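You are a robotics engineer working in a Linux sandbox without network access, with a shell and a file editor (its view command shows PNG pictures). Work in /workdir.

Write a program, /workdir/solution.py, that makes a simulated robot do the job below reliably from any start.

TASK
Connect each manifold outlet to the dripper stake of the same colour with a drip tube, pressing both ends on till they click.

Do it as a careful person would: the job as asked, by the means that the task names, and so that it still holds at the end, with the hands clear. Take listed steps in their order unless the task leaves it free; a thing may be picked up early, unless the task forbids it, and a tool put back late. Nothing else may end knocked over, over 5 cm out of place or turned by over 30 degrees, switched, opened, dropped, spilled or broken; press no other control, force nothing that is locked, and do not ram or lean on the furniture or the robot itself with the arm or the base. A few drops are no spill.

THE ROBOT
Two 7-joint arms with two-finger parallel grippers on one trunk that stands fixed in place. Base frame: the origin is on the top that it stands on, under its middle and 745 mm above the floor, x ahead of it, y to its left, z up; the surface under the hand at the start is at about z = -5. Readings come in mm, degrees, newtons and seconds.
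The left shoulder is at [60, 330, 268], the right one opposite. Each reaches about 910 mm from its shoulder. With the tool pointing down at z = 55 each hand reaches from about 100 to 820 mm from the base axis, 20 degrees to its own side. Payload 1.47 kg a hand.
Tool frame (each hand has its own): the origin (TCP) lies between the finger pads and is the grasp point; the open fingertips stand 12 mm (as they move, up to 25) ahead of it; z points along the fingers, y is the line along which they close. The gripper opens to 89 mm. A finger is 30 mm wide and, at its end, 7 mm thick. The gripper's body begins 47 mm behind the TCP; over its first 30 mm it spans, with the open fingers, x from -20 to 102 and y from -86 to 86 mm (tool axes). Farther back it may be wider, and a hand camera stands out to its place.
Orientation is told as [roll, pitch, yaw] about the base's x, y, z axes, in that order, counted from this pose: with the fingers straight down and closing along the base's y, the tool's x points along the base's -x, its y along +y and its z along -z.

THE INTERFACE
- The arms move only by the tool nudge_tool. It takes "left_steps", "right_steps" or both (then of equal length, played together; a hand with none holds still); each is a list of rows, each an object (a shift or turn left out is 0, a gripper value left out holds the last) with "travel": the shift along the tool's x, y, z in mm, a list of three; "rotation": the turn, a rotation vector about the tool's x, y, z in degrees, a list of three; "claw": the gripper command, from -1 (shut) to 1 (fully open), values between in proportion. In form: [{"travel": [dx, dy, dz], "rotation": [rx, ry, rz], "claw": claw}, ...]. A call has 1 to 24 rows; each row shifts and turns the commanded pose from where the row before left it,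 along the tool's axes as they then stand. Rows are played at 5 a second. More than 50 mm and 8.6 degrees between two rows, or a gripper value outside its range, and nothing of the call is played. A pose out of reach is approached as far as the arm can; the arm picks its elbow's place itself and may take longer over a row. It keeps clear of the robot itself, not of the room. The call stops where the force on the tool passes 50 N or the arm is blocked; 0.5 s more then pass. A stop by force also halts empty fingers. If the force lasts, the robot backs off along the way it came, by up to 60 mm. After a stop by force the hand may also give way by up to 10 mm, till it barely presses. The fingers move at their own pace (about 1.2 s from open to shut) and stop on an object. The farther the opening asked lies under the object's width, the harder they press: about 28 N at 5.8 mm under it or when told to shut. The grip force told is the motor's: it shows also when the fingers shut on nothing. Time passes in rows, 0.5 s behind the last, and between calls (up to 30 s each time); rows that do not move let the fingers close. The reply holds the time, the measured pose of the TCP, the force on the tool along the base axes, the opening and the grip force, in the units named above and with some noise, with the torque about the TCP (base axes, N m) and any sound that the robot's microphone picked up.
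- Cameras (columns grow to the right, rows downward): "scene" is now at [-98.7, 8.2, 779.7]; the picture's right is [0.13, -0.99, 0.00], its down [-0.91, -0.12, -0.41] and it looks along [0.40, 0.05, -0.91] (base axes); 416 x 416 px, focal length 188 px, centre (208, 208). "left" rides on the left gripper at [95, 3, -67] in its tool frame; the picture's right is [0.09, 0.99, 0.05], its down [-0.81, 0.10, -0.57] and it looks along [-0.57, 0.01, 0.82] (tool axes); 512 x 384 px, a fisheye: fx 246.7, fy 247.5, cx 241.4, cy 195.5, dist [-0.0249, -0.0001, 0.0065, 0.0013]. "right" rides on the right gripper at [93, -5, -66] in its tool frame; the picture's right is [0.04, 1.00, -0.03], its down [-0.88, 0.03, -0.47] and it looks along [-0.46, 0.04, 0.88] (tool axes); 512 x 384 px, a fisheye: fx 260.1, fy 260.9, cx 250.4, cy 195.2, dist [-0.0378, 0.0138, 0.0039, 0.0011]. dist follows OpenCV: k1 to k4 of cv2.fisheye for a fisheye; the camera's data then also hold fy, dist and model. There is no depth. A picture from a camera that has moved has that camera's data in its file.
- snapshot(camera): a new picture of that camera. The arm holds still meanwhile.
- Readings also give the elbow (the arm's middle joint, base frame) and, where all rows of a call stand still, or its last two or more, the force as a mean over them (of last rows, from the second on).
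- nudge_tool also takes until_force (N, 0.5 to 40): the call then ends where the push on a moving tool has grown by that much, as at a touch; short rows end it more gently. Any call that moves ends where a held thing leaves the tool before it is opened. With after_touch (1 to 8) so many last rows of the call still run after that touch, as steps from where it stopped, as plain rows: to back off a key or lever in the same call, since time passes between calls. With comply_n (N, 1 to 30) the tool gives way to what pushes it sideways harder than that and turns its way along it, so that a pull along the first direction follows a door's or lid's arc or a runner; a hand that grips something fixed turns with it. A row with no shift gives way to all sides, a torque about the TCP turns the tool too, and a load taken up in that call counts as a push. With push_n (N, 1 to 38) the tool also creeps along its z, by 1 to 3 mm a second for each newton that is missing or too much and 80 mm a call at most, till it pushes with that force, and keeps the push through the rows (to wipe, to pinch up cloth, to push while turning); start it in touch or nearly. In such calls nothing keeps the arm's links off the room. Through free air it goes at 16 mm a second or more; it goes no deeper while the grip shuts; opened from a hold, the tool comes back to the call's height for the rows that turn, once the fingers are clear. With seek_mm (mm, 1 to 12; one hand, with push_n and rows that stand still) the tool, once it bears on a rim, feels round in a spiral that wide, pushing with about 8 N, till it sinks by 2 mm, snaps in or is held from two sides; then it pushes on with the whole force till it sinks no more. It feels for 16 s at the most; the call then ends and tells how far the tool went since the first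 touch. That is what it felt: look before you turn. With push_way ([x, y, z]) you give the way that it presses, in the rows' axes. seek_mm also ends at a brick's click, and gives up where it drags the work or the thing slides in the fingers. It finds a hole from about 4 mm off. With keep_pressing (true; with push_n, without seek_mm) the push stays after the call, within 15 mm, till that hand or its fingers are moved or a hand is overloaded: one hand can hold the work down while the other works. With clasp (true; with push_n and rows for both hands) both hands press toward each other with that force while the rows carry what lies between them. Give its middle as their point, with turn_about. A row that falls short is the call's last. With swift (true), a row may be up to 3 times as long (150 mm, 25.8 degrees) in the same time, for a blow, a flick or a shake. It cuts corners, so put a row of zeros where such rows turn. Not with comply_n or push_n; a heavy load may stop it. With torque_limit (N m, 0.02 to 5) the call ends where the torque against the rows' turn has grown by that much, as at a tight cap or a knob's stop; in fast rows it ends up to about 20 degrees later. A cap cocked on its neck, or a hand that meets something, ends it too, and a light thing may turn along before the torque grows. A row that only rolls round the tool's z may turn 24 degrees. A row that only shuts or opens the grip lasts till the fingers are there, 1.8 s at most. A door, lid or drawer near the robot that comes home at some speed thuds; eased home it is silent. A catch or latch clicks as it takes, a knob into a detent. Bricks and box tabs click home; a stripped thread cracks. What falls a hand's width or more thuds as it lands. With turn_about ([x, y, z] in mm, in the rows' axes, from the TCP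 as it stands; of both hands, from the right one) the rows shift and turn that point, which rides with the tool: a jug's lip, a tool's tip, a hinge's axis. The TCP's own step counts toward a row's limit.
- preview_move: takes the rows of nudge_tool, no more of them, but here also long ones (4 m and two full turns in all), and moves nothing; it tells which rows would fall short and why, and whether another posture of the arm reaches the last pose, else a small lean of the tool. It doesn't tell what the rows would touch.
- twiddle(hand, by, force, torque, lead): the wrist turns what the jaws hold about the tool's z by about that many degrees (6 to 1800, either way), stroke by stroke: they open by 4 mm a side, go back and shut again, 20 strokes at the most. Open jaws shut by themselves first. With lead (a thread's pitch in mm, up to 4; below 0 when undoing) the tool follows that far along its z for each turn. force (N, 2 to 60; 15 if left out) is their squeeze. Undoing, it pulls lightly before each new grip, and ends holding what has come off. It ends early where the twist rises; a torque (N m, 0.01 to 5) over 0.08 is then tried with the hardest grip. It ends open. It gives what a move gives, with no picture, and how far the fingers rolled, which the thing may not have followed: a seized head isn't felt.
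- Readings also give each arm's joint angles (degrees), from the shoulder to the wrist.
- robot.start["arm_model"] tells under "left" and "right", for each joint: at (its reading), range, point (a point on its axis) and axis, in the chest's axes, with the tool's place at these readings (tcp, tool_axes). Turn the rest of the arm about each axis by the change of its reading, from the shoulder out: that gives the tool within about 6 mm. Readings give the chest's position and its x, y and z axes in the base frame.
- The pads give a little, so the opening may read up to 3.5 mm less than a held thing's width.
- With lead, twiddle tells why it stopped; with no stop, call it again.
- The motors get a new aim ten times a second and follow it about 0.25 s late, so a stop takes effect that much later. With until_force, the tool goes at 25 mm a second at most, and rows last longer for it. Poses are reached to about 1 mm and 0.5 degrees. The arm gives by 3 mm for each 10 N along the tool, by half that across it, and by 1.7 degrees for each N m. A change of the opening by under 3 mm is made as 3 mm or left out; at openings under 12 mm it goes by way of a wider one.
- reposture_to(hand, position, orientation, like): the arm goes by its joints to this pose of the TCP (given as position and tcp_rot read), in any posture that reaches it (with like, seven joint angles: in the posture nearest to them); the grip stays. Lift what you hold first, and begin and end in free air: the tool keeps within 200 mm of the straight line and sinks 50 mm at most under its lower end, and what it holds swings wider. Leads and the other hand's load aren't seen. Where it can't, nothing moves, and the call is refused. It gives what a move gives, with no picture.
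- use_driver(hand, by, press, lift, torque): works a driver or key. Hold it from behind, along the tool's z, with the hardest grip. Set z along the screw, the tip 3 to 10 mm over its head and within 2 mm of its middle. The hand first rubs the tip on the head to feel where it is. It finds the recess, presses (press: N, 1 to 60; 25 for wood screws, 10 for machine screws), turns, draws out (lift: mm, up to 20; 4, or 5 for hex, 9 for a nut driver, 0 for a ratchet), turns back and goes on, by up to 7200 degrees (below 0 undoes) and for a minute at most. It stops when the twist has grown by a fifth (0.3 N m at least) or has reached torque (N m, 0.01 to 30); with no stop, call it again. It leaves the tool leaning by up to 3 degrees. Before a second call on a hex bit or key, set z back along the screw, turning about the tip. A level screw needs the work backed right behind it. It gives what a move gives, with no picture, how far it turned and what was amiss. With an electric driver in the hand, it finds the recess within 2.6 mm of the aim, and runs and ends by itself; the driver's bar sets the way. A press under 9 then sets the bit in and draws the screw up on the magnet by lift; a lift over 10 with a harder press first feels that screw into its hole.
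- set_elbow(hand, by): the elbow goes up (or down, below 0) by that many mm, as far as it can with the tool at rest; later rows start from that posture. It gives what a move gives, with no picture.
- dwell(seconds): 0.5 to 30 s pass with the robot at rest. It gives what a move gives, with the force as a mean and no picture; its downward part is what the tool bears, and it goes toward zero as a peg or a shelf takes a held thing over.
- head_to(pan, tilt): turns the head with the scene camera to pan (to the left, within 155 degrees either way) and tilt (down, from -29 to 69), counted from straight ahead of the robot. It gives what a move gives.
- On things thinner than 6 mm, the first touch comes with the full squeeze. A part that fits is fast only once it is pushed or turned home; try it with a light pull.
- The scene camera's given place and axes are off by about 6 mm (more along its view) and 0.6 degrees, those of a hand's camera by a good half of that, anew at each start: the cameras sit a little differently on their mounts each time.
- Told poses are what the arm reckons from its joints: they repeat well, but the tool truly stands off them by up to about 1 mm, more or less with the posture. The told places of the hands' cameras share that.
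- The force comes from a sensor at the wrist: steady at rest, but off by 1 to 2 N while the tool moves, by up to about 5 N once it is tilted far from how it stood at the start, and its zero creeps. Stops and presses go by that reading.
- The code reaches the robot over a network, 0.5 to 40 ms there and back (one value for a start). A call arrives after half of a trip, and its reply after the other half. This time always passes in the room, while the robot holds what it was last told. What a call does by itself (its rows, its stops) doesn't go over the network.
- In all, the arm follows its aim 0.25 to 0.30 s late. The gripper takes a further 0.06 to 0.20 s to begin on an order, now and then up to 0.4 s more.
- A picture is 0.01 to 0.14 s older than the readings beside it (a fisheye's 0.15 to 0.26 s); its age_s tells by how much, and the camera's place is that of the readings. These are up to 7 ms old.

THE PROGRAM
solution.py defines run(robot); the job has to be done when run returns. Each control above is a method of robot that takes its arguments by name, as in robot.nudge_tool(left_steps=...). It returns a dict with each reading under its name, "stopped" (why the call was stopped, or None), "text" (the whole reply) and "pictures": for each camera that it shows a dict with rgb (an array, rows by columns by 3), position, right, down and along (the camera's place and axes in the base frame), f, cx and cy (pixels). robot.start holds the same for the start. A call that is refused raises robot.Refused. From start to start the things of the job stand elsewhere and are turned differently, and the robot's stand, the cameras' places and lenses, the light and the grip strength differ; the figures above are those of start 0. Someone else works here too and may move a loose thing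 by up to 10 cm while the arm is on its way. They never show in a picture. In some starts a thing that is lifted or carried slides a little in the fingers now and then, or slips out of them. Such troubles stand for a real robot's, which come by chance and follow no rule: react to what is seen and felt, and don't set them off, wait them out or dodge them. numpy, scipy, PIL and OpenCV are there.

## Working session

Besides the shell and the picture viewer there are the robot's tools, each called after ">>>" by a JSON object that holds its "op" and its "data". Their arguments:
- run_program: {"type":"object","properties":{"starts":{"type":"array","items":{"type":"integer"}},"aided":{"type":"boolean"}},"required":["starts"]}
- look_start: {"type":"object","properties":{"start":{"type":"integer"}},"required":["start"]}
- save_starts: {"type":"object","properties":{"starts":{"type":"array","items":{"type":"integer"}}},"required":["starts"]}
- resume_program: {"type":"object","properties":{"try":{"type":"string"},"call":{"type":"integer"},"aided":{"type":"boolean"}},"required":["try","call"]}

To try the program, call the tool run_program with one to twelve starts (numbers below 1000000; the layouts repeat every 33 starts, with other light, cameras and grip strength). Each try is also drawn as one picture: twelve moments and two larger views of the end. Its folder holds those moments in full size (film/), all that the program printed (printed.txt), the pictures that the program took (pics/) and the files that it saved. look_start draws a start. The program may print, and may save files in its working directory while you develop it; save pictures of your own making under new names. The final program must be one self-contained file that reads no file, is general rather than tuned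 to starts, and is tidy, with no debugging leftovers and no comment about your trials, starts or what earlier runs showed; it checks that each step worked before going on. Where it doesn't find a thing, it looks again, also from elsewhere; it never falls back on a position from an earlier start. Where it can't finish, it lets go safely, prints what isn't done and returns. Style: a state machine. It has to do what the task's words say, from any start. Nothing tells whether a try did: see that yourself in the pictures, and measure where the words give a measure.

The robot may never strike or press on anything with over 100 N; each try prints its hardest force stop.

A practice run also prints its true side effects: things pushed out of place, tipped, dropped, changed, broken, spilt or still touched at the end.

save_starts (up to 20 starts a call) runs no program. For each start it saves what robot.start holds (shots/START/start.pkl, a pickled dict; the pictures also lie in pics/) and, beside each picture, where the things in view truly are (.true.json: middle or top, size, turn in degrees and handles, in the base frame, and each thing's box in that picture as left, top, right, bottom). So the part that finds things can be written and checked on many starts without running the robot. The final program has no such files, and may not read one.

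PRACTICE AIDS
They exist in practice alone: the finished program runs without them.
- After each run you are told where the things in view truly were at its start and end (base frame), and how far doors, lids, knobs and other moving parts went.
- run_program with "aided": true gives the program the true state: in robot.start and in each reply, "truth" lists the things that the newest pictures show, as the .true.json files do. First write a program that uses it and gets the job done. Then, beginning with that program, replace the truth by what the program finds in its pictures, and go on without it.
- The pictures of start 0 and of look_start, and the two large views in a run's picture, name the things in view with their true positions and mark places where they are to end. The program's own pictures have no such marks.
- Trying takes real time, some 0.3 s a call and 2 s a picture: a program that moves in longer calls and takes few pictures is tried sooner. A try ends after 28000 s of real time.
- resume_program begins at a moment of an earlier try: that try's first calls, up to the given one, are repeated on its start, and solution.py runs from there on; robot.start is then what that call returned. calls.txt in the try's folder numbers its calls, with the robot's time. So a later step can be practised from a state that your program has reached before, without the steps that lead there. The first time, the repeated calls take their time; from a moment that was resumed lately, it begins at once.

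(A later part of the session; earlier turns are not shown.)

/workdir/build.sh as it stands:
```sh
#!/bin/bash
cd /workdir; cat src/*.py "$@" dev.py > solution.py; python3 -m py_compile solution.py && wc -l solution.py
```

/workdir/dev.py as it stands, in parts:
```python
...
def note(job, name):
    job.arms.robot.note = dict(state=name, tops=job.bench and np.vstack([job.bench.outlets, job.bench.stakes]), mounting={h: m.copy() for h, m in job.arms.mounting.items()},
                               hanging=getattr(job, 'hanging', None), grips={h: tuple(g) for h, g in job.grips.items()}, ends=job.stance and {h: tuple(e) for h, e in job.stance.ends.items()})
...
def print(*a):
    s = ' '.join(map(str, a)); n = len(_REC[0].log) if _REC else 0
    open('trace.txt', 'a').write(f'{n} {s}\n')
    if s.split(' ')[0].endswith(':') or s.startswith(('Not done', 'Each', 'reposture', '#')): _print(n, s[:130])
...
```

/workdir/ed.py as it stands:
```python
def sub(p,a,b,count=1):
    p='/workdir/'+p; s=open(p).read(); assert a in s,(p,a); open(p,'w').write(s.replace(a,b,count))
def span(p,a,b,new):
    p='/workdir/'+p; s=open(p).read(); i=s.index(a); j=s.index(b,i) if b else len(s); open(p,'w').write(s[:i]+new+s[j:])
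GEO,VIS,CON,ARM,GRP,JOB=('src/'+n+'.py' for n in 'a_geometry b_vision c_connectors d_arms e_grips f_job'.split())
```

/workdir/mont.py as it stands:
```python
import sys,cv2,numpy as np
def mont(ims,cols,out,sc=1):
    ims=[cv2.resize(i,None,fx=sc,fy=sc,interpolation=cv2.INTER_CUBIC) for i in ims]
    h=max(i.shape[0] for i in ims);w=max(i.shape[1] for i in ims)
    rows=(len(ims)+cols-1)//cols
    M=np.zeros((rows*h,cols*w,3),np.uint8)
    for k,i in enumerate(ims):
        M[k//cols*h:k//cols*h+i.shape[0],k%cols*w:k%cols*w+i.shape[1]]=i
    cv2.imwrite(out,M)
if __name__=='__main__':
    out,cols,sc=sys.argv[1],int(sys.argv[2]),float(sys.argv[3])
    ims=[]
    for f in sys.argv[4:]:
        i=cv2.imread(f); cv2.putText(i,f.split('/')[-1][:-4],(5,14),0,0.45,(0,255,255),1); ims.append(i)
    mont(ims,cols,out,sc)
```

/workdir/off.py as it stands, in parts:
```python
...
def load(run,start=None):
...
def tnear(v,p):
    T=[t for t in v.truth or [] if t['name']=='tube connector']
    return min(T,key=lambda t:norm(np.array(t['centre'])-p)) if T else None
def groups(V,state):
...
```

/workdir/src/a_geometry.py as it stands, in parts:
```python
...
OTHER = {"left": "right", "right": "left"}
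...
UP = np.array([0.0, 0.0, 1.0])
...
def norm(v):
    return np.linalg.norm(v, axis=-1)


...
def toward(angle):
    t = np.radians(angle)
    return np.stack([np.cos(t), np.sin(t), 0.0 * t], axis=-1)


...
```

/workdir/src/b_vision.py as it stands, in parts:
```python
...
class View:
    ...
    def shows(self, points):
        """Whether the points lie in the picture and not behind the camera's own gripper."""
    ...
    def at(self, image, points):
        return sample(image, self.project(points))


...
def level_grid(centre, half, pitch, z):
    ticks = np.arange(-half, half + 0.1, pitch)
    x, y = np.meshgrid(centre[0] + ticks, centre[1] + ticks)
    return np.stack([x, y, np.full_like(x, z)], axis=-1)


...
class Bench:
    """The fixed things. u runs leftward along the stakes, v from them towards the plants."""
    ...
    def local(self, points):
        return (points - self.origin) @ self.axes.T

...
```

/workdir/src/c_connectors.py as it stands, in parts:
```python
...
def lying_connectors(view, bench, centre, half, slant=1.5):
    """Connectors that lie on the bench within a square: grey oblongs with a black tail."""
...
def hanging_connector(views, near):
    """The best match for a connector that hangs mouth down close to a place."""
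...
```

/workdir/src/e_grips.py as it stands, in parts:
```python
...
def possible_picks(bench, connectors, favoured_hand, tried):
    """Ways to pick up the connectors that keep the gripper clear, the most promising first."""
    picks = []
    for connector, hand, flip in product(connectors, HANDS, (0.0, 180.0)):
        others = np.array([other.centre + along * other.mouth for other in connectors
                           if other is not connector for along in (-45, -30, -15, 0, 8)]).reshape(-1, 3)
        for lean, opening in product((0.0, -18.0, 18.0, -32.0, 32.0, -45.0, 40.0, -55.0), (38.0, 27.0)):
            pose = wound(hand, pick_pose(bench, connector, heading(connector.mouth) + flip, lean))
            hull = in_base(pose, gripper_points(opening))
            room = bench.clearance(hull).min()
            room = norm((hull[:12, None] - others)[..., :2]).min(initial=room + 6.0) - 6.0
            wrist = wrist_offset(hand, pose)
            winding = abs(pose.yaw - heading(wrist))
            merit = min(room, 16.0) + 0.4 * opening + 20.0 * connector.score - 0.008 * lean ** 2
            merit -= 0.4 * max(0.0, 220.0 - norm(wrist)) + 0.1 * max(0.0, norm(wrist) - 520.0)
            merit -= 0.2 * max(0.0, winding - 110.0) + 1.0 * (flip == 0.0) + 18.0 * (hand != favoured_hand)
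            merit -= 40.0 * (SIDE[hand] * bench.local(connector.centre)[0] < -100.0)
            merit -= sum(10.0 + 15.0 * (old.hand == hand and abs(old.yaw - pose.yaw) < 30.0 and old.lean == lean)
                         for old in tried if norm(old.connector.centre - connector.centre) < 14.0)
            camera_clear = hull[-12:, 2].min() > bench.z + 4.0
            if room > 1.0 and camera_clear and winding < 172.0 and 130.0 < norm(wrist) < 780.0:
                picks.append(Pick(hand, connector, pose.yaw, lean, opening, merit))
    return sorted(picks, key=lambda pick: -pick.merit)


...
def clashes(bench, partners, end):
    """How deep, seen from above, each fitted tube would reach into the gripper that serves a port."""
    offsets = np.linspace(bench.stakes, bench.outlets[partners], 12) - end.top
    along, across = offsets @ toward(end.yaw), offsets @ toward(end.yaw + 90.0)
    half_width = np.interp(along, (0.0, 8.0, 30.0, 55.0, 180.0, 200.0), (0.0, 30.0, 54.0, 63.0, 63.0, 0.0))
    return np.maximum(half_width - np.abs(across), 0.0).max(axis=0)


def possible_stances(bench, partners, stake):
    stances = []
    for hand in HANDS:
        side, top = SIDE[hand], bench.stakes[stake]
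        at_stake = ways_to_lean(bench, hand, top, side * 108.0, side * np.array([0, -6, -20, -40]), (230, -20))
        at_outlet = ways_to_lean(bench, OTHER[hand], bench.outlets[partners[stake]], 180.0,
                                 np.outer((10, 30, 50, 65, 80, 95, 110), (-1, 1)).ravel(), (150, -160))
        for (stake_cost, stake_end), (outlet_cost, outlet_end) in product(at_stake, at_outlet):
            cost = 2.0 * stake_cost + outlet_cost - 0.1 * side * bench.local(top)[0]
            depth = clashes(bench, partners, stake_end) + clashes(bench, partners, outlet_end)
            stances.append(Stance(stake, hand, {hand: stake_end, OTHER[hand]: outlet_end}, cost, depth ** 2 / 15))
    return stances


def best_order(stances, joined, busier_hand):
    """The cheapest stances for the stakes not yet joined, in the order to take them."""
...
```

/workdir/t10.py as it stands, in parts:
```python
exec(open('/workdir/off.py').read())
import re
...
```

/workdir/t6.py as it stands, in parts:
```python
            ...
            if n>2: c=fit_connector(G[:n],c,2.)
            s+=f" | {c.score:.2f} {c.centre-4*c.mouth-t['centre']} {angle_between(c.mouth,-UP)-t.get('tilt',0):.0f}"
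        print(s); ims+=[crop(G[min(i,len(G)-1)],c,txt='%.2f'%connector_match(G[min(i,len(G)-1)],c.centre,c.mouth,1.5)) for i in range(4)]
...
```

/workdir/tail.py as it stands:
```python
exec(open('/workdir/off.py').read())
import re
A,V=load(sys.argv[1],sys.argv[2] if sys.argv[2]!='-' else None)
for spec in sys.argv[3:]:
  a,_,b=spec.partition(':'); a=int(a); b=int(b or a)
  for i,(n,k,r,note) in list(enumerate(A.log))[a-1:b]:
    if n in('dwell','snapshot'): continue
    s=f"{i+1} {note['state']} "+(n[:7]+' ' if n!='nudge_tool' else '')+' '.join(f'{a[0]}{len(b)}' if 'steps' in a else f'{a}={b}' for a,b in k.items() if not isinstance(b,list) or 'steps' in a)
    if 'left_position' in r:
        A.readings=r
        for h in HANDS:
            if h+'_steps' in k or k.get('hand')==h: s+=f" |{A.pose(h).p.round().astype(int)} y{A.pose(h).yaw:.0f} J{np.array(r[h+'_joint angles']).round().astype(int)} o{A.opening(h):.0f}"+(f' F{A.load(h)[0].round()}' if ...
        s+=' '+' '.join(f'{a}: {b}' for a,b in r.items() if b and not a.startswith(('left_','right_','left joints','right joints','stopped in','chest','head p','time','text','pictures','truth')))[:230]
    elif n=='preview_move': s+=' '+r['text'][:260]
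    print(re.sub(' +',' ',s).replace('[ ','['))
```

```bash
                          in ((-60.0, 190.0, 290.0), (-40.0, STRIP, 220.0), (100.0, STRIP, 70.0))), step=25.0)
        arms.touch(hand, shifted(arms.pose(hand), -38.0 * UP))
        self.withdraw(hand)
        return self.find_tube

    def give_up(self):
        """Lays down a tube that is only held, and takes the hands away."""
        self.misses = MISSES_PER_PICK
        state = self.take_back
        while self.grips and not self.snapped:
            state = state()
        if self.bench:
            self.withdraw(*HANDS)
        return self.finish

    def finish(self):
        for hand in list(self.grips):
            self.arms.set_jaws(hand, 40.0)
        for stake in sorted(set(range(PAIRS)) - self.joined):
            print(f"Not done: stake {stake + 1} from the left is not connected to its outlet.")
        if len(self.joined) == PAIRS:
            print("Each outlet is connected to its stake.")


def run(robot):
    Job(robot).run()
E
python3 - <<'E'
exec(open('ed.py').read())
sub(JOB,"SETBACKS_PER_TUBE = 14\n","SETBACKS_PER_TUBE = 14\nMISSES_PER_PICK = 4\n")
sub(JOB,"""        self.check_grips()
        return self.hold_out

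    # ---- states: mounting""","""        self.check_grips()
        return self.hold_out if self.misses < MISSES_PER_PICK else self.lay_down

    # ---- states: mounting""")
sub(JOB,"""        for lift in (4.0, 4.0, 4.0, None):
            now = arms.pose(hand)
            if now.p[2] > self.bench.z + 245.0 or self.bench.clearance(at_height(now.p, self.bench.z)) > 130.0:
                break
            if lift and not arms.touch(hand, self.raised(now, 255.0), lift, step=5.0):
                break
""","""        for _ in range(3):
            now = arms.pose(hand)
            if now.p[2] > self.bench.z + 245.0 or not arms.touch(hand, self.raised(now, 255.0), step=5.0):
                break
            print('# caught', hand, now.p, arms.pose(hand).p)  # dbg
""")
sub(GEO,"from dataclasses import dataclass, field\n","from dataclasses import dataclass\nfrom functools import cache\n")
sub(VIS,"BARB = 12.0                                     # stands on each collar\n","BARB = 12.0                                     # stands on each collar\nSTRIP = 230.0                                   # from the stakes to the bare strip behind the planter\n")
sub(CON,"def lying_connectors(view, bench, centre, half):","def lying_connectors(view, bench, centre, half, slant=1.5):")
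sub(CON,"< 1.5 * (view.p[2] - bench.z)","< slant * (view.p[2] - bench.z)")
sub(CON,"""    ticks = np.arange(-84.0, 85.0, 3.5)
    places = near + np.stack(np.meshgrid(ticks, ticks, ticks[7:-7]), axis=-1).reshape(-1, 3)""","""    ticks = np.arange(-105.0, 106.0, 3.5)
    places = near + np.stack(np.meshgrid(ticks, ticks, ticks[13:]), axis=-1).reshape(-1, 3)
    places = places[norm((places - near)[:, :2]) < 115.0]""")
sub(CON,"""    mouths = unit([(x, y, -1.0) for x, y in product(np.linspace(-0.6, 0.6, 5), repeat=2)])
""","""    tilts = [(x, y, 0.0) for x, y in product(np.linspace(-51.0, 51.0, 7), repeat=2) if np.hypot(x, y) < 55.0]
    mouths = turn(tilts) @ -UP
""")
sub(CON,"[:1200]","[:1500]")
span(ARM,"    def touch_down","    def push",'''    def touch(self, hand, goal, step=2.0):
        """Moves gently towards a pose; tells whether the hand met something on the way."""
        rows = self.rows_along({hand: [goal]}, step)[hand]
        return any(self.play({hand: rows[i:i + 24]}, until_force=4.0)["stopped"] for i in range(0, len(rows), 24))

    def shake(self, hand):
        """Frees the ends of a tube that have crossed."""
        self.play({hand: [{"travel": [0.0, y, 0.0]} for y in (40.0, -80.0, 80.0, -80.0, 40.0)]}, swift=True)

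''')
sub(ARM,"""        self.sounds.update(sound for sound in ("snap", "click", "pop") if sound in str(reply.get("heard")))""","""        heard = str(reply.get("heard")).replace("snap", "click")
        self.sounds.update(sound for sound in ("click", "pop") if sound in heard)""")
sub(ARM,"""        self.why = reply["text"]\n""","")
sub('dev.py',"ends=job.ends and {h: tuple(e) for h, e in job.ends.items()})","ends=job.stance and {h: tuple(e) for h, e in job.stance.ends.items()})")
sub('dev.py',"def _nearest",'''TRACE = []
import re as _re
def why(t):
    if 'every row' in t: return 'ok'
    return ','.join(h[0] + r + w.replace('the arm would meet the ', '').replace('the arm is ', '')[:9] for h, r, w in _re.findall(r'(left|right) hand would fall short: [^(]*\\(row (\\d+): ([^;]*);', t)) + ('+' if 'another posture' in t else '')
def _nearest''')
E
./build.sh; python3 - <<'E'
import pickle
st,log=pickle.load(open('/workdir/runs/023_start3/log.pkl','rb'))
n=0
for name,k,r,note in log:
    if 'until_force' in k:
        print({a:b for a,b in r.items() if not a.startswith(('left_','right_','chest','head p','text','pictures','truth'))}); n+=1
        if n>2: break
E
```

```text
1427 solution.py
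{'stopped': "stopped in row 12 (right hand): the force on the tool changed by as much as was asked; the commanded pose now lies on the row's line, as far along as the tool got", 'time': 81.6, "right joints allow a turn about the tool's z of": [110.0, -260.0], 'stopped in row 12 (right hand)': "the force on the tool changed by as much as was asked; the commanded pose now lies on the row's line, as far along as the tool got"}
{'stopped': "stopped in row 13 (right hand): the force on the tool changed by as much as was asked; the commanded pose now lies on the row's line, as far along as the tool got", 'time': 156.9, "right joints allow a turn about the tool's z of": [150.0, -230.0], 'stopped in row 13 (right hand)': "the force on the tool changed by as much as was asked; the commanded pose now lies on the row's line, as far along as the tool got"}
{'stopped': "stopped in row 6 (left hand): the force on the tool changed by as much as was asked; the commanded pose now lies on the row's line, as far along as the tool got", 'time': 216.8, "left joints allow a turn about the tool's z of": [240.0, -190.0], 'stopped in row 6 (left hand)': "the force on the tool changed by as much as was asked; the commanded pose now lies on the row's line, as far along as the tool got"}
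```

```bash
cd /workdir && python3 - <<'E'
exec(open('ed.py').read())
sub(GRP,"+ 1.0 * (flip == 0.0) +","+ 5.0 * (flip != 0.0) +")
exec(open('off.py').read())
import time
def _bench(x, y, yaw, z=-5.0):
    o = np.array([x, y, z]); U, Vv = toward(yaw + 90.0), toward(yaw)
    return Bench(np.array([o + u * U - 117 * Vv + 56 * UP for u in np.linspace(98, -98, 5)] + [o + u * U + 97 * UP for u in np.linspace(148, -148, 5)]))
for b in ((333,-257,-1),(345,-157,-6),(331,-89,-2),(298,30,-8),(350,120,-5),(371,-70,14)):
    B=_bench(*b); P=np.array([2,0,1,4,3]); t=time.time()
    S=[possible_stances(B,P,i) for i in range(5)]; plan=best_order(S,set(),'left')
    print(b,[len(s) for s in S],*(f'{s.stake}{s.stake_hand[0]}{s.ends[s.stake_hand].yaw - B.yaw:+.0f}{s.ends[OTHER[s.stake_hand]].yaw - B.yaw:+.0f}/{s.cost:.0f}+{s.clashes[[t.stake for t in plan[:i]]].sum():.0f}' for i, s in enumerate(plan)),round(time.time()-t,2))
A,V=load(23,3)
for G in groups(V,'take')[:4]:
    t=time.time(); c=hanging_connector(G[:2],G[0].note['hanging']); print(c.centre-4*c.mouth-tnear(G[1],c.centre)['centre'],round(c.score,2),round(time.time()-t,1))
E
./build.sh
```

```text
(333, -257, -1) [48, 44, 44, 44, 66] 4r-108-245/46+0 3l+108-100/45+0 2l+108+130/20+0 1l+108+150/5+0 0l+108+130/10+42 0.06
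(345, -157, -6) [48, 44, 44, 44, 66] 3l+108+130/27+0 2l+108+170/4+0 1l+108+190/-3+0 4r-108-210/5+0 0l+108+170/-11+0 0.05
(331, -89, -2) [48, 44, 44, 44, 66] 3l+108+150/19+0 2l+108+190/4+0 1l+108+170/-3+0 0l+108+170/-8+0 4r-102-190/-2+0 0.05
(298, 30, -8) [48, 44, 44, 44, 66] 4l+108+170/20+0 3l+108+190/11+0 2l+108+190/4+0 1l+102+210/9+2 0l+108+170/-7+0 0.05
(350, 120, -5) [48, 44, 44, 44, 66] 1l+108+245/19+0 2r-108-150/12+0 0l+108+190/-3+0 3r-108-190/-3+0 4r-108-170/-11+0 0.05
(371, -70, 14) [48, 44, 44, 44, 66] 2l+108+170/4+0 3r-108-230/13+0 1l+108+190/-3+0 4r-108-210/-3+0 0l+88+150/13+2 0.05
[0.5 1.1 0.2] 0.59 2.7
[-1.2 -0.3  0.6] 0.71 1.8
[0.2 1.4 0.2] 0.48 2.1
[-1.3 -0.7  1. ] 0.64 1.5
1427 solution.py
```

```bash
cd /workdir && python3 - <<'E'
exec(open('ed.py').read())
sub(GRP,"- 0.1 * side * bench.local(top)[0]","- 0.15 * side * bench.local(top)[0]")
E
./build.sh
```

```text
1427 solution.py
```

>>> {"op": "run_program", "data": {"starts": [0,2,5,10,13,16], "aided": true}}

```text
start 0: the program ran to its end; ended at 793 s after 593 calls; force stops 0; side effects: none; picture: runs/025_start0/film.png
truly, at the start (base frame, mm): drip tube middle [296.0, 395.0, -1.0]; tube connector middle [236.0, 340.0, 3.0], turned 162.0 degrees; tube connector middle [275.0, 305.0, 3.0], turned 150.0 degrees; drip tube middle [353.0, 426.0, 2.0]; tube connector middle [287.0, 363.0, 4.0], turned -43.0 degrees; tube connector middle [357.0, 331.0, 3.0], turned -13.0 degrees; drip tube middle [423.0, 426.0, -1.0]; tube connector middle [439.0, 339.0, 3.0], turned 129.0 degrees; tube connector middle [479.0, 358.0, 3.0], turned 65.0 degrees; drip tube middle [171.0, -215.0, -1.0]; tube connector middle [97.0, -169.0, 3.0], turned -144.0 degrees; tube connector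 middle [160.0, -122.0, 3.0], turned 0.0 degrees; drip tube middle [255.0, -307.0, -1.0]; tube connector middle [288.0, -222.0, 3.0], turned 140.0 degrees; tube connector middle [336.0, -266.0, 3.0], turned -42.0 degrees
truly, at the end (base frame, mm): drip tube middle [286.0, 125.0, 160.0]; tube connector middle [226.0, 54.0, 71.0], turned -126.0 degrees; tube connector middle [351.0, 199.0, 112.0], turned -77.0 degrees; drip tube middle [282.0, 104.0, 161.0]; tube connector middle [228.0, 104.0, 70.0], turned -101.0 degrees; tube connector middle [344.0, 49.0, 112.0], turned -68.0 degrees; drip tube middle [276.0, 152.0, 168.0]; tube connector middle [231.0, 154.0, 70.0], turned -78.0 degrees; tube connector middle [347.0, 123.0, 112.0], turned -68.0 degrees; drip tube middle [278.0, -42.0, 166.0]; tube connector middle [224.0, 5.0, 70.0], turned -59.0 degrees; tube connector middle [337.0, -100.0, 112.0], turned -103.0 degrees; drip tube middle [269.0, -46.0, 169.0]; tube connector middle [221.0, -46.0, 70.0], turned -66.0 degrees; tube connector middle [341.0, -26.0, 112.0], turned -118.0 degrees; lobelia plant middle [620.0, -496.0, 115.0], turned -3.0 degrees
159 # joined 2 {'click': 2}
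264 # joined 1 {'click': 4}
364 # joined 0 {'click': 6}
473 # joined 3 {'click': 8}
495 take: the hanging connector is not to be seen
593 # joined 4 {'click': 10}
593 Each outlet is connected to its stake.
calls 593 real 1327 cpu 28

start 2: the program ran to its end; ended at 853 s after 666 calls; force stops 0; side effects: none; picture: runs/025_start2/film.png
truly, at the start (base frame, mm): drip tube middle [238.0, 366.0, -4.0]; tube connector middle [150.0, 373.0, 0.0], turned -75.0 degrees; tube connector middle [182.0, 285.0, 0.0], turned 147.0 degrees; drip tube middle [332.0, 365.0, -4.0]; tube connector middle [286.0, 280.0, 0.0], turned -12.0 degrees; tube connector middle [386.0, 286.0, 0.0], turned -164.0 degrees; drip tube middle [483.0, 251.0, -4.0]; tube connector middle [507.0, 157.0, 0.0], turned 19.0 degrees; tube connector middle [572.0, 227.0, 0.0], turned -125.0 degrees; drip tube middle [83.0, -201.0, -4.0]; tube connector middle [23.0, -135.0, 0.0], turned -158.0 degrees; tube connector middle [73.0, -115.0, 0.0], turned 29.0 degrees; drip tube middle [251.0, -316.0, -4.0]; tube connector middle [285.0, -233.0, 0.0], turned 139.0 degrees; tube connector middle [313.0, -264.0, 0.0], turned 162.0 degrees; white daisy plant middle [670.0, 506.0, 151.0], turned -8.0 degrees
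truly, at the end (base frame, mm): drip tube middle [251.0, 108.0, 155.0]; tube connector middle [182.0, 46.0, 66.0], turned -119.0 degrees; tube connector middle [320.0, 178.0, 106.0], turned -81.0 degrees; drip tube middle [240.0, 88.0, 158.0]; tube connector middle [189.0, 96.0, 65.0], turned -89.0 degrees; tube connector middle [298.0, 30.0, 107.0], turned -74.0 degrees; drip tube middle [218.0, -62.0, 164.0]; tube connector middle [288.0, -45.0, 106.0], turned 95.0 degrees; tube connector middle [168.0, -52.0, 66.0], turned 114.0 degrees; drip tube middle [222.0, -56.0, 161.0]; tube connector middle [175.0, -3.0, 66.0], turned -119.0 degrees; tube connector middle [278.0, -118.0, 107.0], turned -86.0 degrees; drip tube middle [242.0, 141.0, 164.0]; tube connector middle [309.0, 105.0, 107.0], turned 86.0 degrees; tube connector middle [196.0, 146.0, 66.0], turned 90.0 degrees; lobelia plant middle [521.0, -540.0, 112.0], turned -8.0 degrees
157 # joined 3 {'click': 2}
271 # joined 2 {'click': 4}
318 take: the hanging connector is not to be seen
417 # joined 1 {'click': 6}
551 # joined 0 {'click': 8}
666 # joined 4 {'click': 10}
666 Each outlet is connected to its stake.
calls 666 real 1414 cpu 30

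start 5: the program ran to its end; ended at 1743 s after 1549 calls; force stops 0; side effects: none; picture: runs/025_start5/film.png
truly, at the start (base frame, mm): drip tube middle [230.0, 257.0, 5.0]; tube connector middle [130.0, 251.0, 5.0], turned -88.0 degrees; tube connector middle [200.0, 162.0, 5.0], turned 154.0 degrees; drip tube middle [257.0, 281.0, 1.0]; tube connector middle [299.0, 216.0, 5.0], turned 35.0 degrees; tube connector middle [322.0, 218.0, 5.0], turned 46.0 degrees; drip tube middle [598.0, 180.0, 3.0]; tube connector middle [571.0, 100.0, 5.0], turned 164.0 degrees; tube connector middle [540.0, 125.0, 6.0], turned 155.0 degrees; drip tube middle [255.0, -396.0, 1.0]; tube connector middle [244.0, -307.0, 5.0], turned 170.0 degrees; tube connector middle [291.0, -318.0, 5.0], turned -5.0 degrees; drip tube middle [419.0, -371.0, 1.0]; tube connector middle [336.0, -357.0, 5.0], turned -132.0 degrees; tube connector middle [390.0, -269.0, 5.0], turned 19.0 degrees
truly, at the end (base frame, mm): drip tube middle [291.0, 67.0, 168.0]; tube connector middle [247.0, 65.0, 71.0], turned -103.0 degrees; tube connector middle [366.0, 43.0, 112.0], turned -63.0 degrees; drip tube middle [256.0, 282.0, 1.0]; tube connector middle [299.0, 214.0, 6.0], turned 9.0 degrees; tube connector middle [321.0, 220.0, 5.0], turned 35.0 degrees; drip tube middle [301.0, -14.0, 166.0]; tube connector middle [367.0, -31.0, 112.0], turned 138.0 degrees; tube connector middle [249.0, 15.0, 71.0], turned -151.0 degrees; drip tube middle [300.0, 43.0, 160.0]; tube connector middle [363.0, 119.0, 112.0], turned 107.0 degrees; tube connector middle [250.0, -34.0, 71.0], turned 72.0 degrees; drip tube middle [303.0, -122.0, 170.0]; tube connector middle [370.0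, -105.0, 112.0], turned 119.0 degrees; tube connector middle [253.0, -135.0, 71.0], turned 145.0 degrees; white daisy plant middle [652.0, 502.0, 156.0], turned 2.0 degrees
79 take: the hanging connector is not to be seen
96 take: the hanging connector is not to be seen
112 take: the hanging connector is not to be seen
207 # joined 2 {'click': 2}
318 # joined 1 {'click': 4}
453 # joined 0 {'click': 6}
486 take: the left hand has lost its connector
514 take: the left hand has lost its connector
610 # joined 3 {'click': 8}
662 find_tube: no loose tube is to be had
726 find_tube: no loose tube is to be had
790 find_tube: no loose tube is to be had
854 find_tube: no loose tube is to be had
918 find_tube: no loose tube is to be had
982 find_tube: no loose tube is to be had
1046 find_tube: no loose tube is to be had
1110 find_tube: no loose tube is to be had
1174 find_tube: no loose tube is to be had
1238 find_tube: no loose tube is to be had
1282 grasp: the connector is not where it was seen
1346 find_tube: no loose tube is to be had
1410 find_tube: no loose tube is to be had
1474 find_tube: no loose tube is to be had
1538 find_tube: no loose tube is to be had
1549 Not done: stake 5 from the left is not connected to its outlet.
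calls 1549 real 1997 cpu 58

start 10: the program ran to its end; ended at 307 s after 233 calls; force stops 2, the hardest at 62 N; side effects: drip tube is still touched; picture: runs/025_start10/film.png
truly, at the start (base frame, mm): drip tube middle [169.0, 11.0, -5.0]; tube connector middle [122.0, -73.0, 0.0], turned -13.0 degrees; tube connector middle [216.0, -71.0, 0.0], turned -170.0 degrees; drip tube middle [237.0, 151.0, -5.0]; tube connector middle [229.0, 55.0, 0.0], turned 11.0 degrees; tube connector middle [310.0, 95.0, 0.0], turned -149.0 degrees; drip tube middle [444.0, 67.0, -5.0]; tube connector middle [444.0, -30.0, 0.0], turned 19.0 degrees; tube connector middle [533.0, 26.0, 0.0], turned -131.0 degrees; drip tube middle [103.0, -586.0, -5.0]; tube connector middle [91.0, -492.0, 0.0], turned 171.0 degrees; tube connector middle [177.0, -526.0, 0.0], turned -38.0 degrees; drip tube middle [318.0, -641.0, -5.0]; tube connector middle [310.0, -556.0, 0.0], turned 125.0 degrees; tube connector middle [354.0, -561.0, 0.0], turned -5.0 degrees
truly, at the end (base frame, mm): drip tube middle [169.0, 11.0, -5.0]; tube connector middle [122.0, -73.0, 0.0], turned -13.0 degrees; tube connector middle [216.0, -71.0, 0.0], turned -170.0 degrees; drip tube middle [443.0, -147.0, 311.0]; tube connector middle [386.0, -111.0, 211.0], turned -94.0 degrees; tube connector middle [528.0, -187.0, 260.0], turned -105.0 degrees; drip tube middle [444.0, 67.0, -5.0]; tube connector middle [533.0, 26.0, 0.0], turned -131.0 degrees; drip tube middle [103.0, -586.0, -5.0]; tube connector middle [91.0, -492.0, 0.0], turned 171.0 degrees; tube connector middle [177.0, -526.0, 0.0], turned -38.0 degrees; drip tube middle [318.0, -641.0, -5.0]
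163 seat: stopped in row 1 (right hand): the force on the tool passed its limit at 62 N (the readings are from after the stop) (hand o
168 bring: the left hand fell short of [ 324. -404.  169.]
173 bring: the left hand fell short of [ 324. -404.  169.]
178 bring: the left hand fell short of [ 324. -404.  169.]
183 bring: the left hand fell short of [ 324. -404.  169.]
188 bring: the left hand fell short of [ 324. -404.  169.]
190 take_back: stopped in row 6 (left hand): the arm was blocked (hand on the other arm); the commanded pose is now the measured one
195 bring: the left hand fell short of [ 324. -404.  169.]
200 bring: the left hand fell short of [ 324. -404.  169.]
205 bring: the left hand fell short of [ 324. -404.  169.]
210 bring: the left hand fell short of [ 324. -404.  169.]
215 bring: the left hand fell short of [ 324. -404.  169.]
220 bring: the left hand fell short of [ 324. -404.  169.]
222 take_back: stopped in row 6 (left hand): the arm was blocked (hand on the other arm); the commanded pose is now the measured one
227 bring: the left hand fell short of [ 324. -404.  169.]
232 give_up: stopped in row 2 (left hand): the force on the tool passed its limit at 59 N (the readings are from after the stop) (hand
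233 Not done: stake 1 from the left is not connected to its outlet.
233 Not done: stake 2 from the left is not connected to its outlet.
233 Not done: stake 3 from the left is not connected to its outlet.
233 Not done: stake 4 from the left is not connected to its outlet.
233 Not done: stake 5 from the left is not connected to its outlet.
calls 233 real 715 cpu 11

start 13: the program ran to its end; ended at 1499 s after 1262 calls; force stops 0; side effects: none; picture: runs/025_start13/film.png
truly, at the start (base frame, mm): drip tube middle [208.0, 452.0, -2.0]; tube connector middle [148.0, 379.0, 2.0], turned -12.0 degrees; tube connector middle [235.0, 361.0, 2.0], turned 172.0 degrees; drip tube middle [354.0, 433.0, 2.0]; tube connector middle [352.0, 351.0, 3.0], turned -148.0 degrees; tube connector middle [372.0, 354.0, 2.0], turned -164.0 degrees; drip tube middle [434.0, 421.0, -2.0]; tube connector middle [459.0, 338.0, 2.0], turned 95.0 degrees; tube connector middle [496.0, 359.0, 2.0], turned -152.0 degrees; drip tube middle [202.0, -220.0, -2.0]; tube connector middle [207.0, -131.0, 2.0], turned 150.0 degrees; tube connector middle [256.0, -151.0, 2.0], turned 152.0 degrees; drip tube middle [354.0, -253.0, -2.0]; tube connector middle [326.0, -161.0, 2.0], turned 8.0 degrees; tube connector middle [418.0, -185.0, 2.0], turned -25.0 degrees; white daisy plant middle [719.0, 578.0, 153.0], turned -8.0 degrees
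truly, at the end (base frame, mm): drip tube middle [301.0, 180.0, 156.0]; tube connector middle [236.0, 113.0, 67.0], turned -75.0 degrees; tube connector middle [373.0, 247.0, 108.0], turned -70.0 degrees; drip tube middle [271.0, 3.0, 162.0]; tube connector middle [333.0, -51.0, 107.0], turned 65.0 degrees; tube connector middle [230.0, 64.0, 67.0], turned 86.0 degrees; drip tube middle [291.0, 202.0, 164.0]; tube connector middle [249.0, 213.0, 67.0], turned -46.0 degrees; tube connector middle [362.0, 172.0, 108.0], turned -71.0 degrees; drip tube middle [266.0, 7.0, 163.0]; tube connector middle [222.0, 14.0, 67.0], turned -112.0 degrees; tube connector middle [343.0, 24.0, 108.0], turned -127.0 degrees; drip tube middle [297.0, 156.0, 158.0]; tube connector middle [352.0, 98.0, 107.0], turned 70.0 degrees; tube connector middle [242.0, 163.0, 66.0], turned 105.0 degrees; lobelia plant middle [581.0, -469.0, 114.0], turned -8.0 degrees
159 # joined 1 {'click': 2}
267 # joined 2 {'click': 4}
381 # joined 0 {'click': 6}
498 # joined 3 {'click': 8}
544 grasp: the fingers met something above the bench
604 grasp: the fingers met something above the bench
669 find_tube: no loose tube is to be had
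733 find_tube: no loose tube is to be had
797 find_tube: no loose tube is to be had
861 find_tube: no loose tube is to be had
925 find_tube: no loose tube is to be had
998 grasp: the connector is not where it was seen
1052 grasp: the fingers met something above the bench
1096 grasp: the fingers met something above the bench
1262 # joined 4 {'click': 10}
1262 Each outlet is connected to its stake.
calls 1262 real 1854 cpu 45

start 16: the program ran to its end; ended at 932 s after 735 calls; force stops 0; side effects: none; picture: runs/025_start16/film.png
truly, at the start (base frame, mm): drip tube middle [246.0, 183.0, 3.0]; tube connector middle [194.0, 103.0, 8.0], turned -19.0 degrees; tube connector middle [276.0, 95.0, 8.0], turned 180.0 degrees; drip tube middle [422.0, 196.0, 3.0]; tube connector middle [345.0, 156.0, 8.0], turned -27.0 degrees; tube connector middle [405.0, 99.0, 8.0], turned 148.0 degrees; drip tube middle [512.0, 93.0, 3.0]; tube connector middle [516.0, 4.0, 8.0], turned 23.0 degrees; tube connector middle [574.0, 25.0, 8.0], turned -153.0 degrees; drip tube middle [133.0, -507.0, 3.0]; tube connector middle [121.0, -416.0, 8.0], turned 171.0 degrees; tube connector middle [170.0, -431.0, 8.0], turned -177.0 degrees; drip tube middle [280.0, -492.0, 3.0]; tube connector middle [246.0, -415.0, 8.0], turned 9.0 degrees; tube connector middle [274.0, -405.0, 8.0], turned -165.0 degrees; white daisy plant middle [696.0, 334.0, 159.0], turned -6.0 degrees
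truly, at the end (base frame, mm): drip tube middle [269.0, -248.0, 173.0]; tube connector middle [338.0, -233.0, 116.0], turned 93.0 degrees; tube connector middle [218.0, -245.0, 75.0], turned 46.0 degrees; drip tube middle [285.0, -127.0, 174.0]; tube connector middle [345.0, -158.0, 117.0], turned 73.0 degrees; tube connector middle [233.0, -96.0, 74.0], turned 62.0 degrees; drip tube middle [267.0, -251.0, 171.0]; tube connector middle [330.0, -307.0, 116.0], turned 79.0 degrees; tube connector middle [223.0, -196.0, 75.0], turned 50.0 degrees; drip tube middle [282.0, -50.0, 172.0]; tube connector middle [352.0, -83.0, 116.0], turned 99.0 degrees; tube connector middle [238.0, -46.0, 75.0], turned 84.0 degrees; drip tube middle [289.0, -82.0, 165.0]; tube connector middle [228.0, -146.0, 75.0], turned -99.0 degrees; tube connector middle [360.0, -9.0, 116.0], turned -80.0 degrees; lobelia plant middle [591.0, -717.0, 119.0], turned -6.0 degrees
172 reposture refused right
176 # joined 3 {'click': 2}
284 # joined 2 {'click': 4}
410 # joined 4 {'click': 6}
554 # joined 1 {'click': 8}
576 grasp: the fingers met something above the bench
734 # joined 0 {'click': 10}
734 Each outlet is connected to its stake.
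calls 734 real 1471 cpu 33
```

```bash
cd /workdir; for s in 0 2 5 13 16; do echo == $s; grep -h "hang \|held\|no take\|no hold\|no bring" runs/025_start$s/trace.txt | sed 's/err\[.*//; s/  */ /g; s/\[ /[/g' | awk '/ hang /{printf "\n%s",$0; next}{$1=""; printf " |%s",$0}' | sed 's/n,y,m//; s/\.[0-9]*//g; s/  */ /g'; echo; done
```

```text
== 0

79 hang l S [-5 43 -17] [26 22 -93] 0 | held 16 [1 -0 0] tilt 19/21
102 hang r MO [-3 -4 -13] [-7 -34 -93] 0 | held 16 [-0 -1 1 ] tilt 20/20
181 hang l S [-3 39 -12] [26 17 -95 ] 0 | held 16 [0 0 -1] tilt 18/19
206 hang r MO [-3 -5 -16] [-8 -31 -94] 0 | held 16 [-1 -0 0] tilt 20/20
287 hang l S [-5 41 -15] [39 25 -88] 0 | held 16 [0 -0 -0] tilt 29/29
310 hang r MO [-11 -14 -28] [-1 -30 -95] 0 | held 16 [0 -0 -0] tilt 19/19
386 hang r S [3 37 -5] [-29 16 -94 ] 0 | held 16 [-1 0 -0] tilt 25/21
409 hang l MO [5 -8 -23] [7 -32 -94] 0 | held 16 [0 0 -0] tilt 20/20
495 hang r S [32 0 8 ] [9 16 -98] 0 
512 hang r S [14 12 -9] [-20 31 -92] 0 | held 16 [-0 -0 -0] tilt 23/21
536 hang l MO [20 -2 -12] [1 2 -100 ] 0 | held 16 [-0 0 -0] tilt 2/2
== 2

79 hang l S [-2 -32 -1] [31 -25 -91] 0 | held 16 [0 0 2 ] tilt 26/24
102 hang r MO [2 -4 -7] [-5 -17 -98] 0 | held 16 [0 1 1 ] tilt 10/11
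180 hang l S [-4 44 -0] [33 16 -92] 0 | held 16 [1 -0 1] tilt 23/22
204 hang r MO [1 -7 -5] [-4 -36 -93 ] 0 | held 16 [1 1 1 ] tilt 20/20
296 hang r O [-24 50 3] [-45 2 -89] 0 | held 16 [0 0 1] tilt 24/26
318 hang l MS [52 -66 81] [83 -19 -51] 0 
335 hang l MS [9 -17 13] [59 1 -80] 0 | held 16 [0 -0 2] tilt 39/37
359 hang r MO [-9 -22 -10] [1 -46 -88] 0 | held 16 [1 1 1] tilt 29/29
464 hang l S [-14 24 -0] [35 24 -90] 0 | held 16 [1 -0 2] tilt 27/24
488 hang r MO [-1 -7 -8] [7 -7 -99] 0 | held 16 [0 1 -0] tilt 6/8
585 hang r S [-5 45 4] [-42 11 -89] 0 | held 15 [1 0 0] tilt 24/25
609 hang l MO [-7 -3 4] [10 -43 -89] 0 | held 16 [1 -0 1] tilt 29/30
== 5

79 hang l S [-22 -25 62] [92 34 -17] 0 
96 hang l S [-48 -18 71] [78 28 -54] 0 
112 hang l S [-32 -13 63 ] [68 29 -66] 0 
129 hang l S [-12 54 98] [3 51 -85] 0 | held 16 [1 -0 0] tilt 31/32
153 hang r MO [66 -4 10] [12 -28 -95 ] 0 | held 16 [0 -0 0] tilt 18/18
230 hang l S [-1 40 -4] [30 16 -93] 0 | held 16 [0 -0 -0] tilt 22/22
255 hang r MO [-0 -6 -7] [-7 -37 -92] 0 | held 16 [2 0 -0] tilt 23/22
340 hang r O [-2 44 2] [-31 15 -93] 0 | held 16 [-0 -0 0] tilt 19/22
364 hang l MS [4 -6 6] [41 -0 -90] 0 | held 16 [0 -0 -1] tilt 26/25
388 hang r MO [-4 -6 1] [8 -45 -88] 0 | held 16 [0 0 -1] tilt 27/27
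475 hang r S [-17 -44 6] [-16 -7 -98] 0 | held 0 [-57 30 8] tilt 9/17
503 hang r S [-20 -46 5] [-18 -8 -98 ] 0 | held 0 [-48 25 10] tilt 12/17
530 hang r S [-38 -30 5] [-16 1 -98] 0 | held 16 [0 0 -0] tilt 12/11
554 hang l MO [23 0 26] [4 -57 -81] 0 | no take -88 True r2stretched+ | no take -68 True r2stretched | held 16 [-1 0 0] tilt 35/36
== 13

78 hang l S [6 43 4] [37 16 -91] 0 | held 15 [0 0 0] tilt 25/24
101 hang r MO [3 -5 0] [-3 -37 -92] 0 | held 15 [-0 0 1] tilt 21/20
182 hang r S [1 -39 7] [-32 -23 -91] 0 | held 15 [-1 0 1] tilt 23/24
207 hang l MO [3 -3 9] [5 -28 -95] 0 | held 15 [-1 0 2 ] tilt 17/16
302 hang l S [12 44 2] [54 6 -83] 0 | held 15 [1 0 -0] tilt 34/32
327 hang r MO [8 -15 -8 ] [-4 -47 -88] 0 | held 15 [-0 0 3] tilt 29/30
415 hang r S [-5 45 12] [-39 17 -90] 0 | held 15 [1 0 -0] tilt 23/24
440 hang l MO [-3 -4 11] [0 -40 -91] 0 | held 15 [1 0 -0] tilt 23/23
1152 hang l O [-0 -34 11] [40 -19 -89] 0 | held 15 [0 -0 -0] tilt 26/26
1177 hang r MS [-6 2 0] [-41 -5 -90] 0 | held 15 [0 0 1] tilt 27/24
1201 hang l MO [-1 -5 2] [1 -47 -88 ] 0 | held 15 [2 -0 -1 ] tilt 28/28
== 16

90 hang l S [-0 -36 -16 ] [35 -15 -92] 0 | held 16 [-0 -0 -0] tilt 22/20
115 hang r MO [-4 -6 -18] [-5 -30 -95] 0 | held 16 [0 0 -0] tilt 18/18
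199 hang l S [19 -49 -19] [42 -1 -90] 0 | held 16 [-0 0 0] tilt 25/24
222 hang r MO [-14 -12 -18] [8 -59 -80] 0 | no take 84 True l2stretched+ | no take 64 True l2stretched | held 16 [0 0 1] tilt 34/35
307 hang l O [-6 36 -14] [32 14 -93] 0 | held 16 [-1 -0 -0] tilt 21/20
329 hang r MS [-9 1 -22] [-35 0 -93] 0 | held 16 [0 0 -0] tilt 20/20
352 hang l MO [4 -8 -13] [-13 -50 -85] 0 | held 16 [2 0 -1] tilt 32/32
445 hang r O [0 44 -8] [-32 10 -94] 0 | held 16 [-0 0 -0] tilt 22/21
470 hang l MS [8 -6 -7] [48 0 -87] 0 | held 16 [-0 -0 -0] tilt 30/29
493 hang r MO [-2 -12 -13] [-0 -43 -90 ] 0 | held 16 [2 0 0] tilt 28/29
623 hang r O [9 -38 -6] [-28 -17 -94] 0 | held 16 [0 -0 -0] tilt 20/20
648 hang l MS [6 0 -7] [38 -0 -92] 0 | held 16 [-0 0 -0] tilt 25/21
671 hang r MO [-5 -7 -11] [-10 -47 -87] 0 | held 16 [0 -0 -0] tilt 28/29
```

```bash
cd /workdir && cut -c1-150 runs/025_start10/trace.txt | head -52; python3 tail.py 25 10 150:168 | cut -c1-330
```

```text
48 ports [3, 5] 0.26 0.037 [2 0 1 4 3] [ 328.  -262.3   -9.8] 0
56   no 4 r -108 -245 ['l11other arm,r11other arm+', 'l10other arm,r10other arm+', 'l9other arm']
59   no 4 r -102 -245 ['l11other arm,r11other arm+', 'l9other arm', 'l9other arm']
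64   no 4 r -108 -230 ['l10other arm', 'l9other arm', 'l9other arm']
67   no 4 r -88 -245 ['l10other arm', 'l9other arm', 'l9other arm']
70   no 4 r -102 -230 ['l10other arm', 'l9other arm', 'l9other arm']
73   no 4 r -88 -230 ['l10other arm', 'l9other arm', 'l9other arm']
76   no 4 r -68 -245 ['l10other arm', 'l9other arm', 'l9other arm']
79   no 4 r -108 -210 ['l10other arm,r10other arm+', 'l9other arm', 'l9other arm']
82   no 4 r -68 -230 ['l10other arm', 'l9other arm', 'l9other arm']
85   no 4 r -102 -210 ['l10other arm,r10other arm+', 'l9other arm,r9other arm+', 'l9other arm,r9other arm+']
88   no 4 r -88 -210 ['l10other arm,r10other arm+', 'l9other arm,r9other arm+', 'l9other arm']
91   no 4 r -68 -210 ['l10other arm,r10other arm+', 'l9other arm,r9other arm+', 'l9other arm']
93 plan 4l+108-85/139+0 3l+108-100/53+0 2l+108+130/20+0 1l+108+150/1+0 0l+108+130/10+41
93 seen 8 picks 230
97 pick left [311.1  94.1   0.4] -56 (0.0, 38.0) 51 err[-1.1  2.4  0.4] dtilt 0
101   touch 2.0 opening 15.9
111 hang l S [ 4.2 41.6 -3.5] [ 38.4  16.9 -90.8] 0.36 err[-0.6  2.2  0.3] dtilt 3
115     refit 0.37 err[-0.3  1.4  0.8] dtilt -1
123      held 15.9 n,y,m[ 2.3 -0.1 -0.3] tilt 21/22
135 hang r MO [ 3.5 -5.6  0.3] [-24.7 -29.6 -92.3] 0.39 err[0.2 0.4 1.2] dtilt 1
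139     refit 0.32 err[-0.   0.2  0.8] dtilt 2
147      held 15.9 n,y,m[0.2 0.7 0.6] tilt 24/22
152 over left 108 n,y,m[-0.3 -0.3  0.4] tilt 0/3
154 over right -85 n,y,m[ 0.8  0.2 -1.2] tilt 1/1
160 seat left 18.0 5.1 [0.4 1.3] 18 
163 seat: stopped in row 1 (right hand): the force on the tool passed its limit at 62 N (the readings are from after the stop) (hand on the other arm)
168 bring: the left hand fell short of [ 324. -404.  169.]
173 bring: the left hand fell short of [ 324. -404.  169.]
178 bring: the left hand fell short of [ 324. -404.  169.]
183 bring: the left hand fell short of [ 324. -404.  169.]
188 bring: the left hand fell short of [ 324. -404.  169.]
190 take_back: stopped in row 6 (left hand): the arm was blocked (hand on the other arm); the commanded pose is now the measured one
195 bring: the left hand fell short of [ 324. -404.  169.]
200 bring: the left hand fell short of [ 324. -404.  169.]
205 bring: the left hand fell short of [ 324. -404.  169.]
210 bring: the left hand fell short of [ 324. -404.  169.]
215 bring: the left hand fell short of [ 324. -404.  169.]
220 bring: the left hand fell short of [ 324. -404.  169.]
222 take_back: stopped in row 6 (left hand): the arm was blocked (hand on the other arm); the commanded pose is now the measured one
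227 bring: the left hand fell short of [ 324. -404.  169.]
232 give_up: stopped in row 2 (left hand): the force on the tool passed its limit at 59 N (the readings are from after the stop) (hand on the other ar
233 Not done: stake 1 from the left is not connected to its outlet.
233 Not done: stake 2 from the left is not connected to its outlet.
233 Not done: stake 3 from the left is not connected to its outlet.
233 Not done: stake 4 from the left is not connected to its outlet.
233 Not done: stake 5 from the left is not connected to its outlet.
150 bring l3 r3 |[330 -403 143] y-252 J[76 46 -5 85 28 4 155] o16 F[11. 0. -3.] |[210 -318 102] y-86 J[4 -49 -59 174 -6 68 57] o16 F[-11. 1. 3.] 
156 seat l1 |[328 -404 141] y-253 J[74 46 -3 84 28 5 154] o16 F[14. 1. -2.] 
157 seat l1 |[327 -405 141] y-252 J[76 46 -5 84 28 5 155] o16 F[16. 3. -0.] 
158 seat l1 |[326 -405 141] y-252 J[75 46 -4 85 28 5 154] o16 F[18. 2. 1.] 
159 seat l10 until_force=4.0 |[326 -406 140] y-252 J[74 47 -3 84 28 4 154] o16 stopped: stopped in row 5 (left hand): the force on the tool changed by as much as was asked (hand on the other arm); the commanded pose now lies on the row's line, as far along as the tool got
160 seat l2 push_n=10.0 seek_mm=3.0 |[325 -404 126] y-253 J[69 48 5 86 31 0 146] o16 F[11. -10. 6.] the left tool went since the first touch: [0.0, 1.5, -4.1]
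161 seat r1 |[210 -317 98] y-86 J[2 -49 -59 175 -6 67 56] o16 F[-15. 1. 2.] 
162 seat r1 |[210 -318 98] y-86 J[2 -49 -59 175 -6 67 56] o16 F[-27. 4. 6.] 
163 seat r1 |[210 -317 99] y-86 J[3 -48 -60 174 -6 67 56] o16 stopped: stopped in row 1 (right hand): the force on the tool passed its limit at 62 N (the readings are from after the stop) (hand on the other arm); the commanded pose is now the measured one stops so far: 1, the hardest at 62 N
165 take_back r7 l7 |[329 -403 273] y-254 J[72 35 -3 82 27 19 154] o16 F[3. 1. 2.] |[209 -316 270] y-86 J[3 -66 -38 157 10 96 76] o16 F[-2. -0. -2.] stops so far: 1, the hardest at 62 N
166 take_back r11 l11 |[519 -206 271] y-254 J[38 23 9 96 48 29 115] o16 F[6. -1. 4.] |[399 -119 268] y-86 J[36 -24 -23 142 43 58 77] o16 F[-6. 2. -4.] stops so far: 1, the hardest at 62 N
167 bring preview l5 r5 every row is in reach
168 bring l16 r16 |[333 -402 158] y-252 J[76 45 -6 85 24 6 158] o16 F[10. 1. -5.] |[214 -323 131] y-86 J[0 -55 -53 172 -4 74 60] o16 F[-9. 1. 5.] stops so far: 1, the hardest at 62 N
```

```bash
cd /workdir && cat > t11.py <<'E'
exec(open('/workdir/off.py').read())
ims=[]
for st,p,lo in ((5,(310,225),610),(13,(362,360),498),(16,(260,-420),554),(5,(556,120),0)):
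    A,V=load(25,st); B=Bench(V[-1].note['tops']); p=np.array([*p,B.z+8])
    W=[v for v in V if v.call>lo and v.note['state'] in('find_tube','grasp') and v.shows(p) and norm(v.p-p)<520]
    W=W[:3]+[v for v in W if v.note['state']=='grasp'][:1]
    for v in W:
        g=level_grid(p,70,0.5,p[2]); im=np.ascontiguousarray(v.at(v.rgb,g)[...,::-1]).astype(np.uint8)
        for c in lying_connectors(v,B,p,90.0):
            a=((c.centre-g[0,0])[:2]*2).astype(int); b=(a+30*c.mouth[:2]).astype(int); cv2.line(im,tuple(a),tuple(b),(0,0,255),1); cv2.putText(im,f'{c.score:.2f}',tuple(b),0,0.4,(0,0,255))
        cv2.putText(im,f'{st} {v.call+1} {v.note["state"]}',(3,14),0,0.5,(0,255,255)); ims.append(im)
while len(ims)%4: ims.append(ims[0]*0)
cv2.imwrite('v/a.png',np.vstack([np.hstack(ims[i:i+4]) for i in range(0,len(ims),4)]))
E
python3 t11.py; grep -h "pick \|touch" runs/025_start13/trace.txt | tail -7; grep -h "pick \|touch" runs/025_start16/trace.txt | tail -3
```

```text
405   touch 2.1 opening 15.5
542 pick left [351.8 346.5   2.2] -103 (-55.0, 27.0) -21 err[ 0.7 -0.6 -0.8] dtilt -9
602 pick left [374.4 352.    2.2] -66 (-18.0, 27.0) 5 err[-0.2  1.6  0.2] dtilt 1
1050 pick left [351.6 346.6   2.2] -100 (-55.0, 27.0) -46 err[ 0.3  0.5 -0.8] dtilt -9
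1094 pick left [352.  347.    2.2] -96 (-45.0, 27.0) -33 err[ 0.4  1.  -0.8] dtilt -9
1137 pick left [378.3 346.6   2.2] 108 (18.0, 27.0) -11 err[ 2.1 -4.6  0.2] dtilt 1
1141   touch 3.0 opening 15.5
574 pick right [ 273.7 -402.4    8.5] 105 (0.0, 27.0) 10 err[ 0.7 -1.3  0.5] dtilt 0
609 pick right [ 242.9 -406.9    8.5] -80 (18.0, 27.0) 8 err[-0.4  4.2  0.5] dtilt 0
613   touch 6.8 opening 16.8
```

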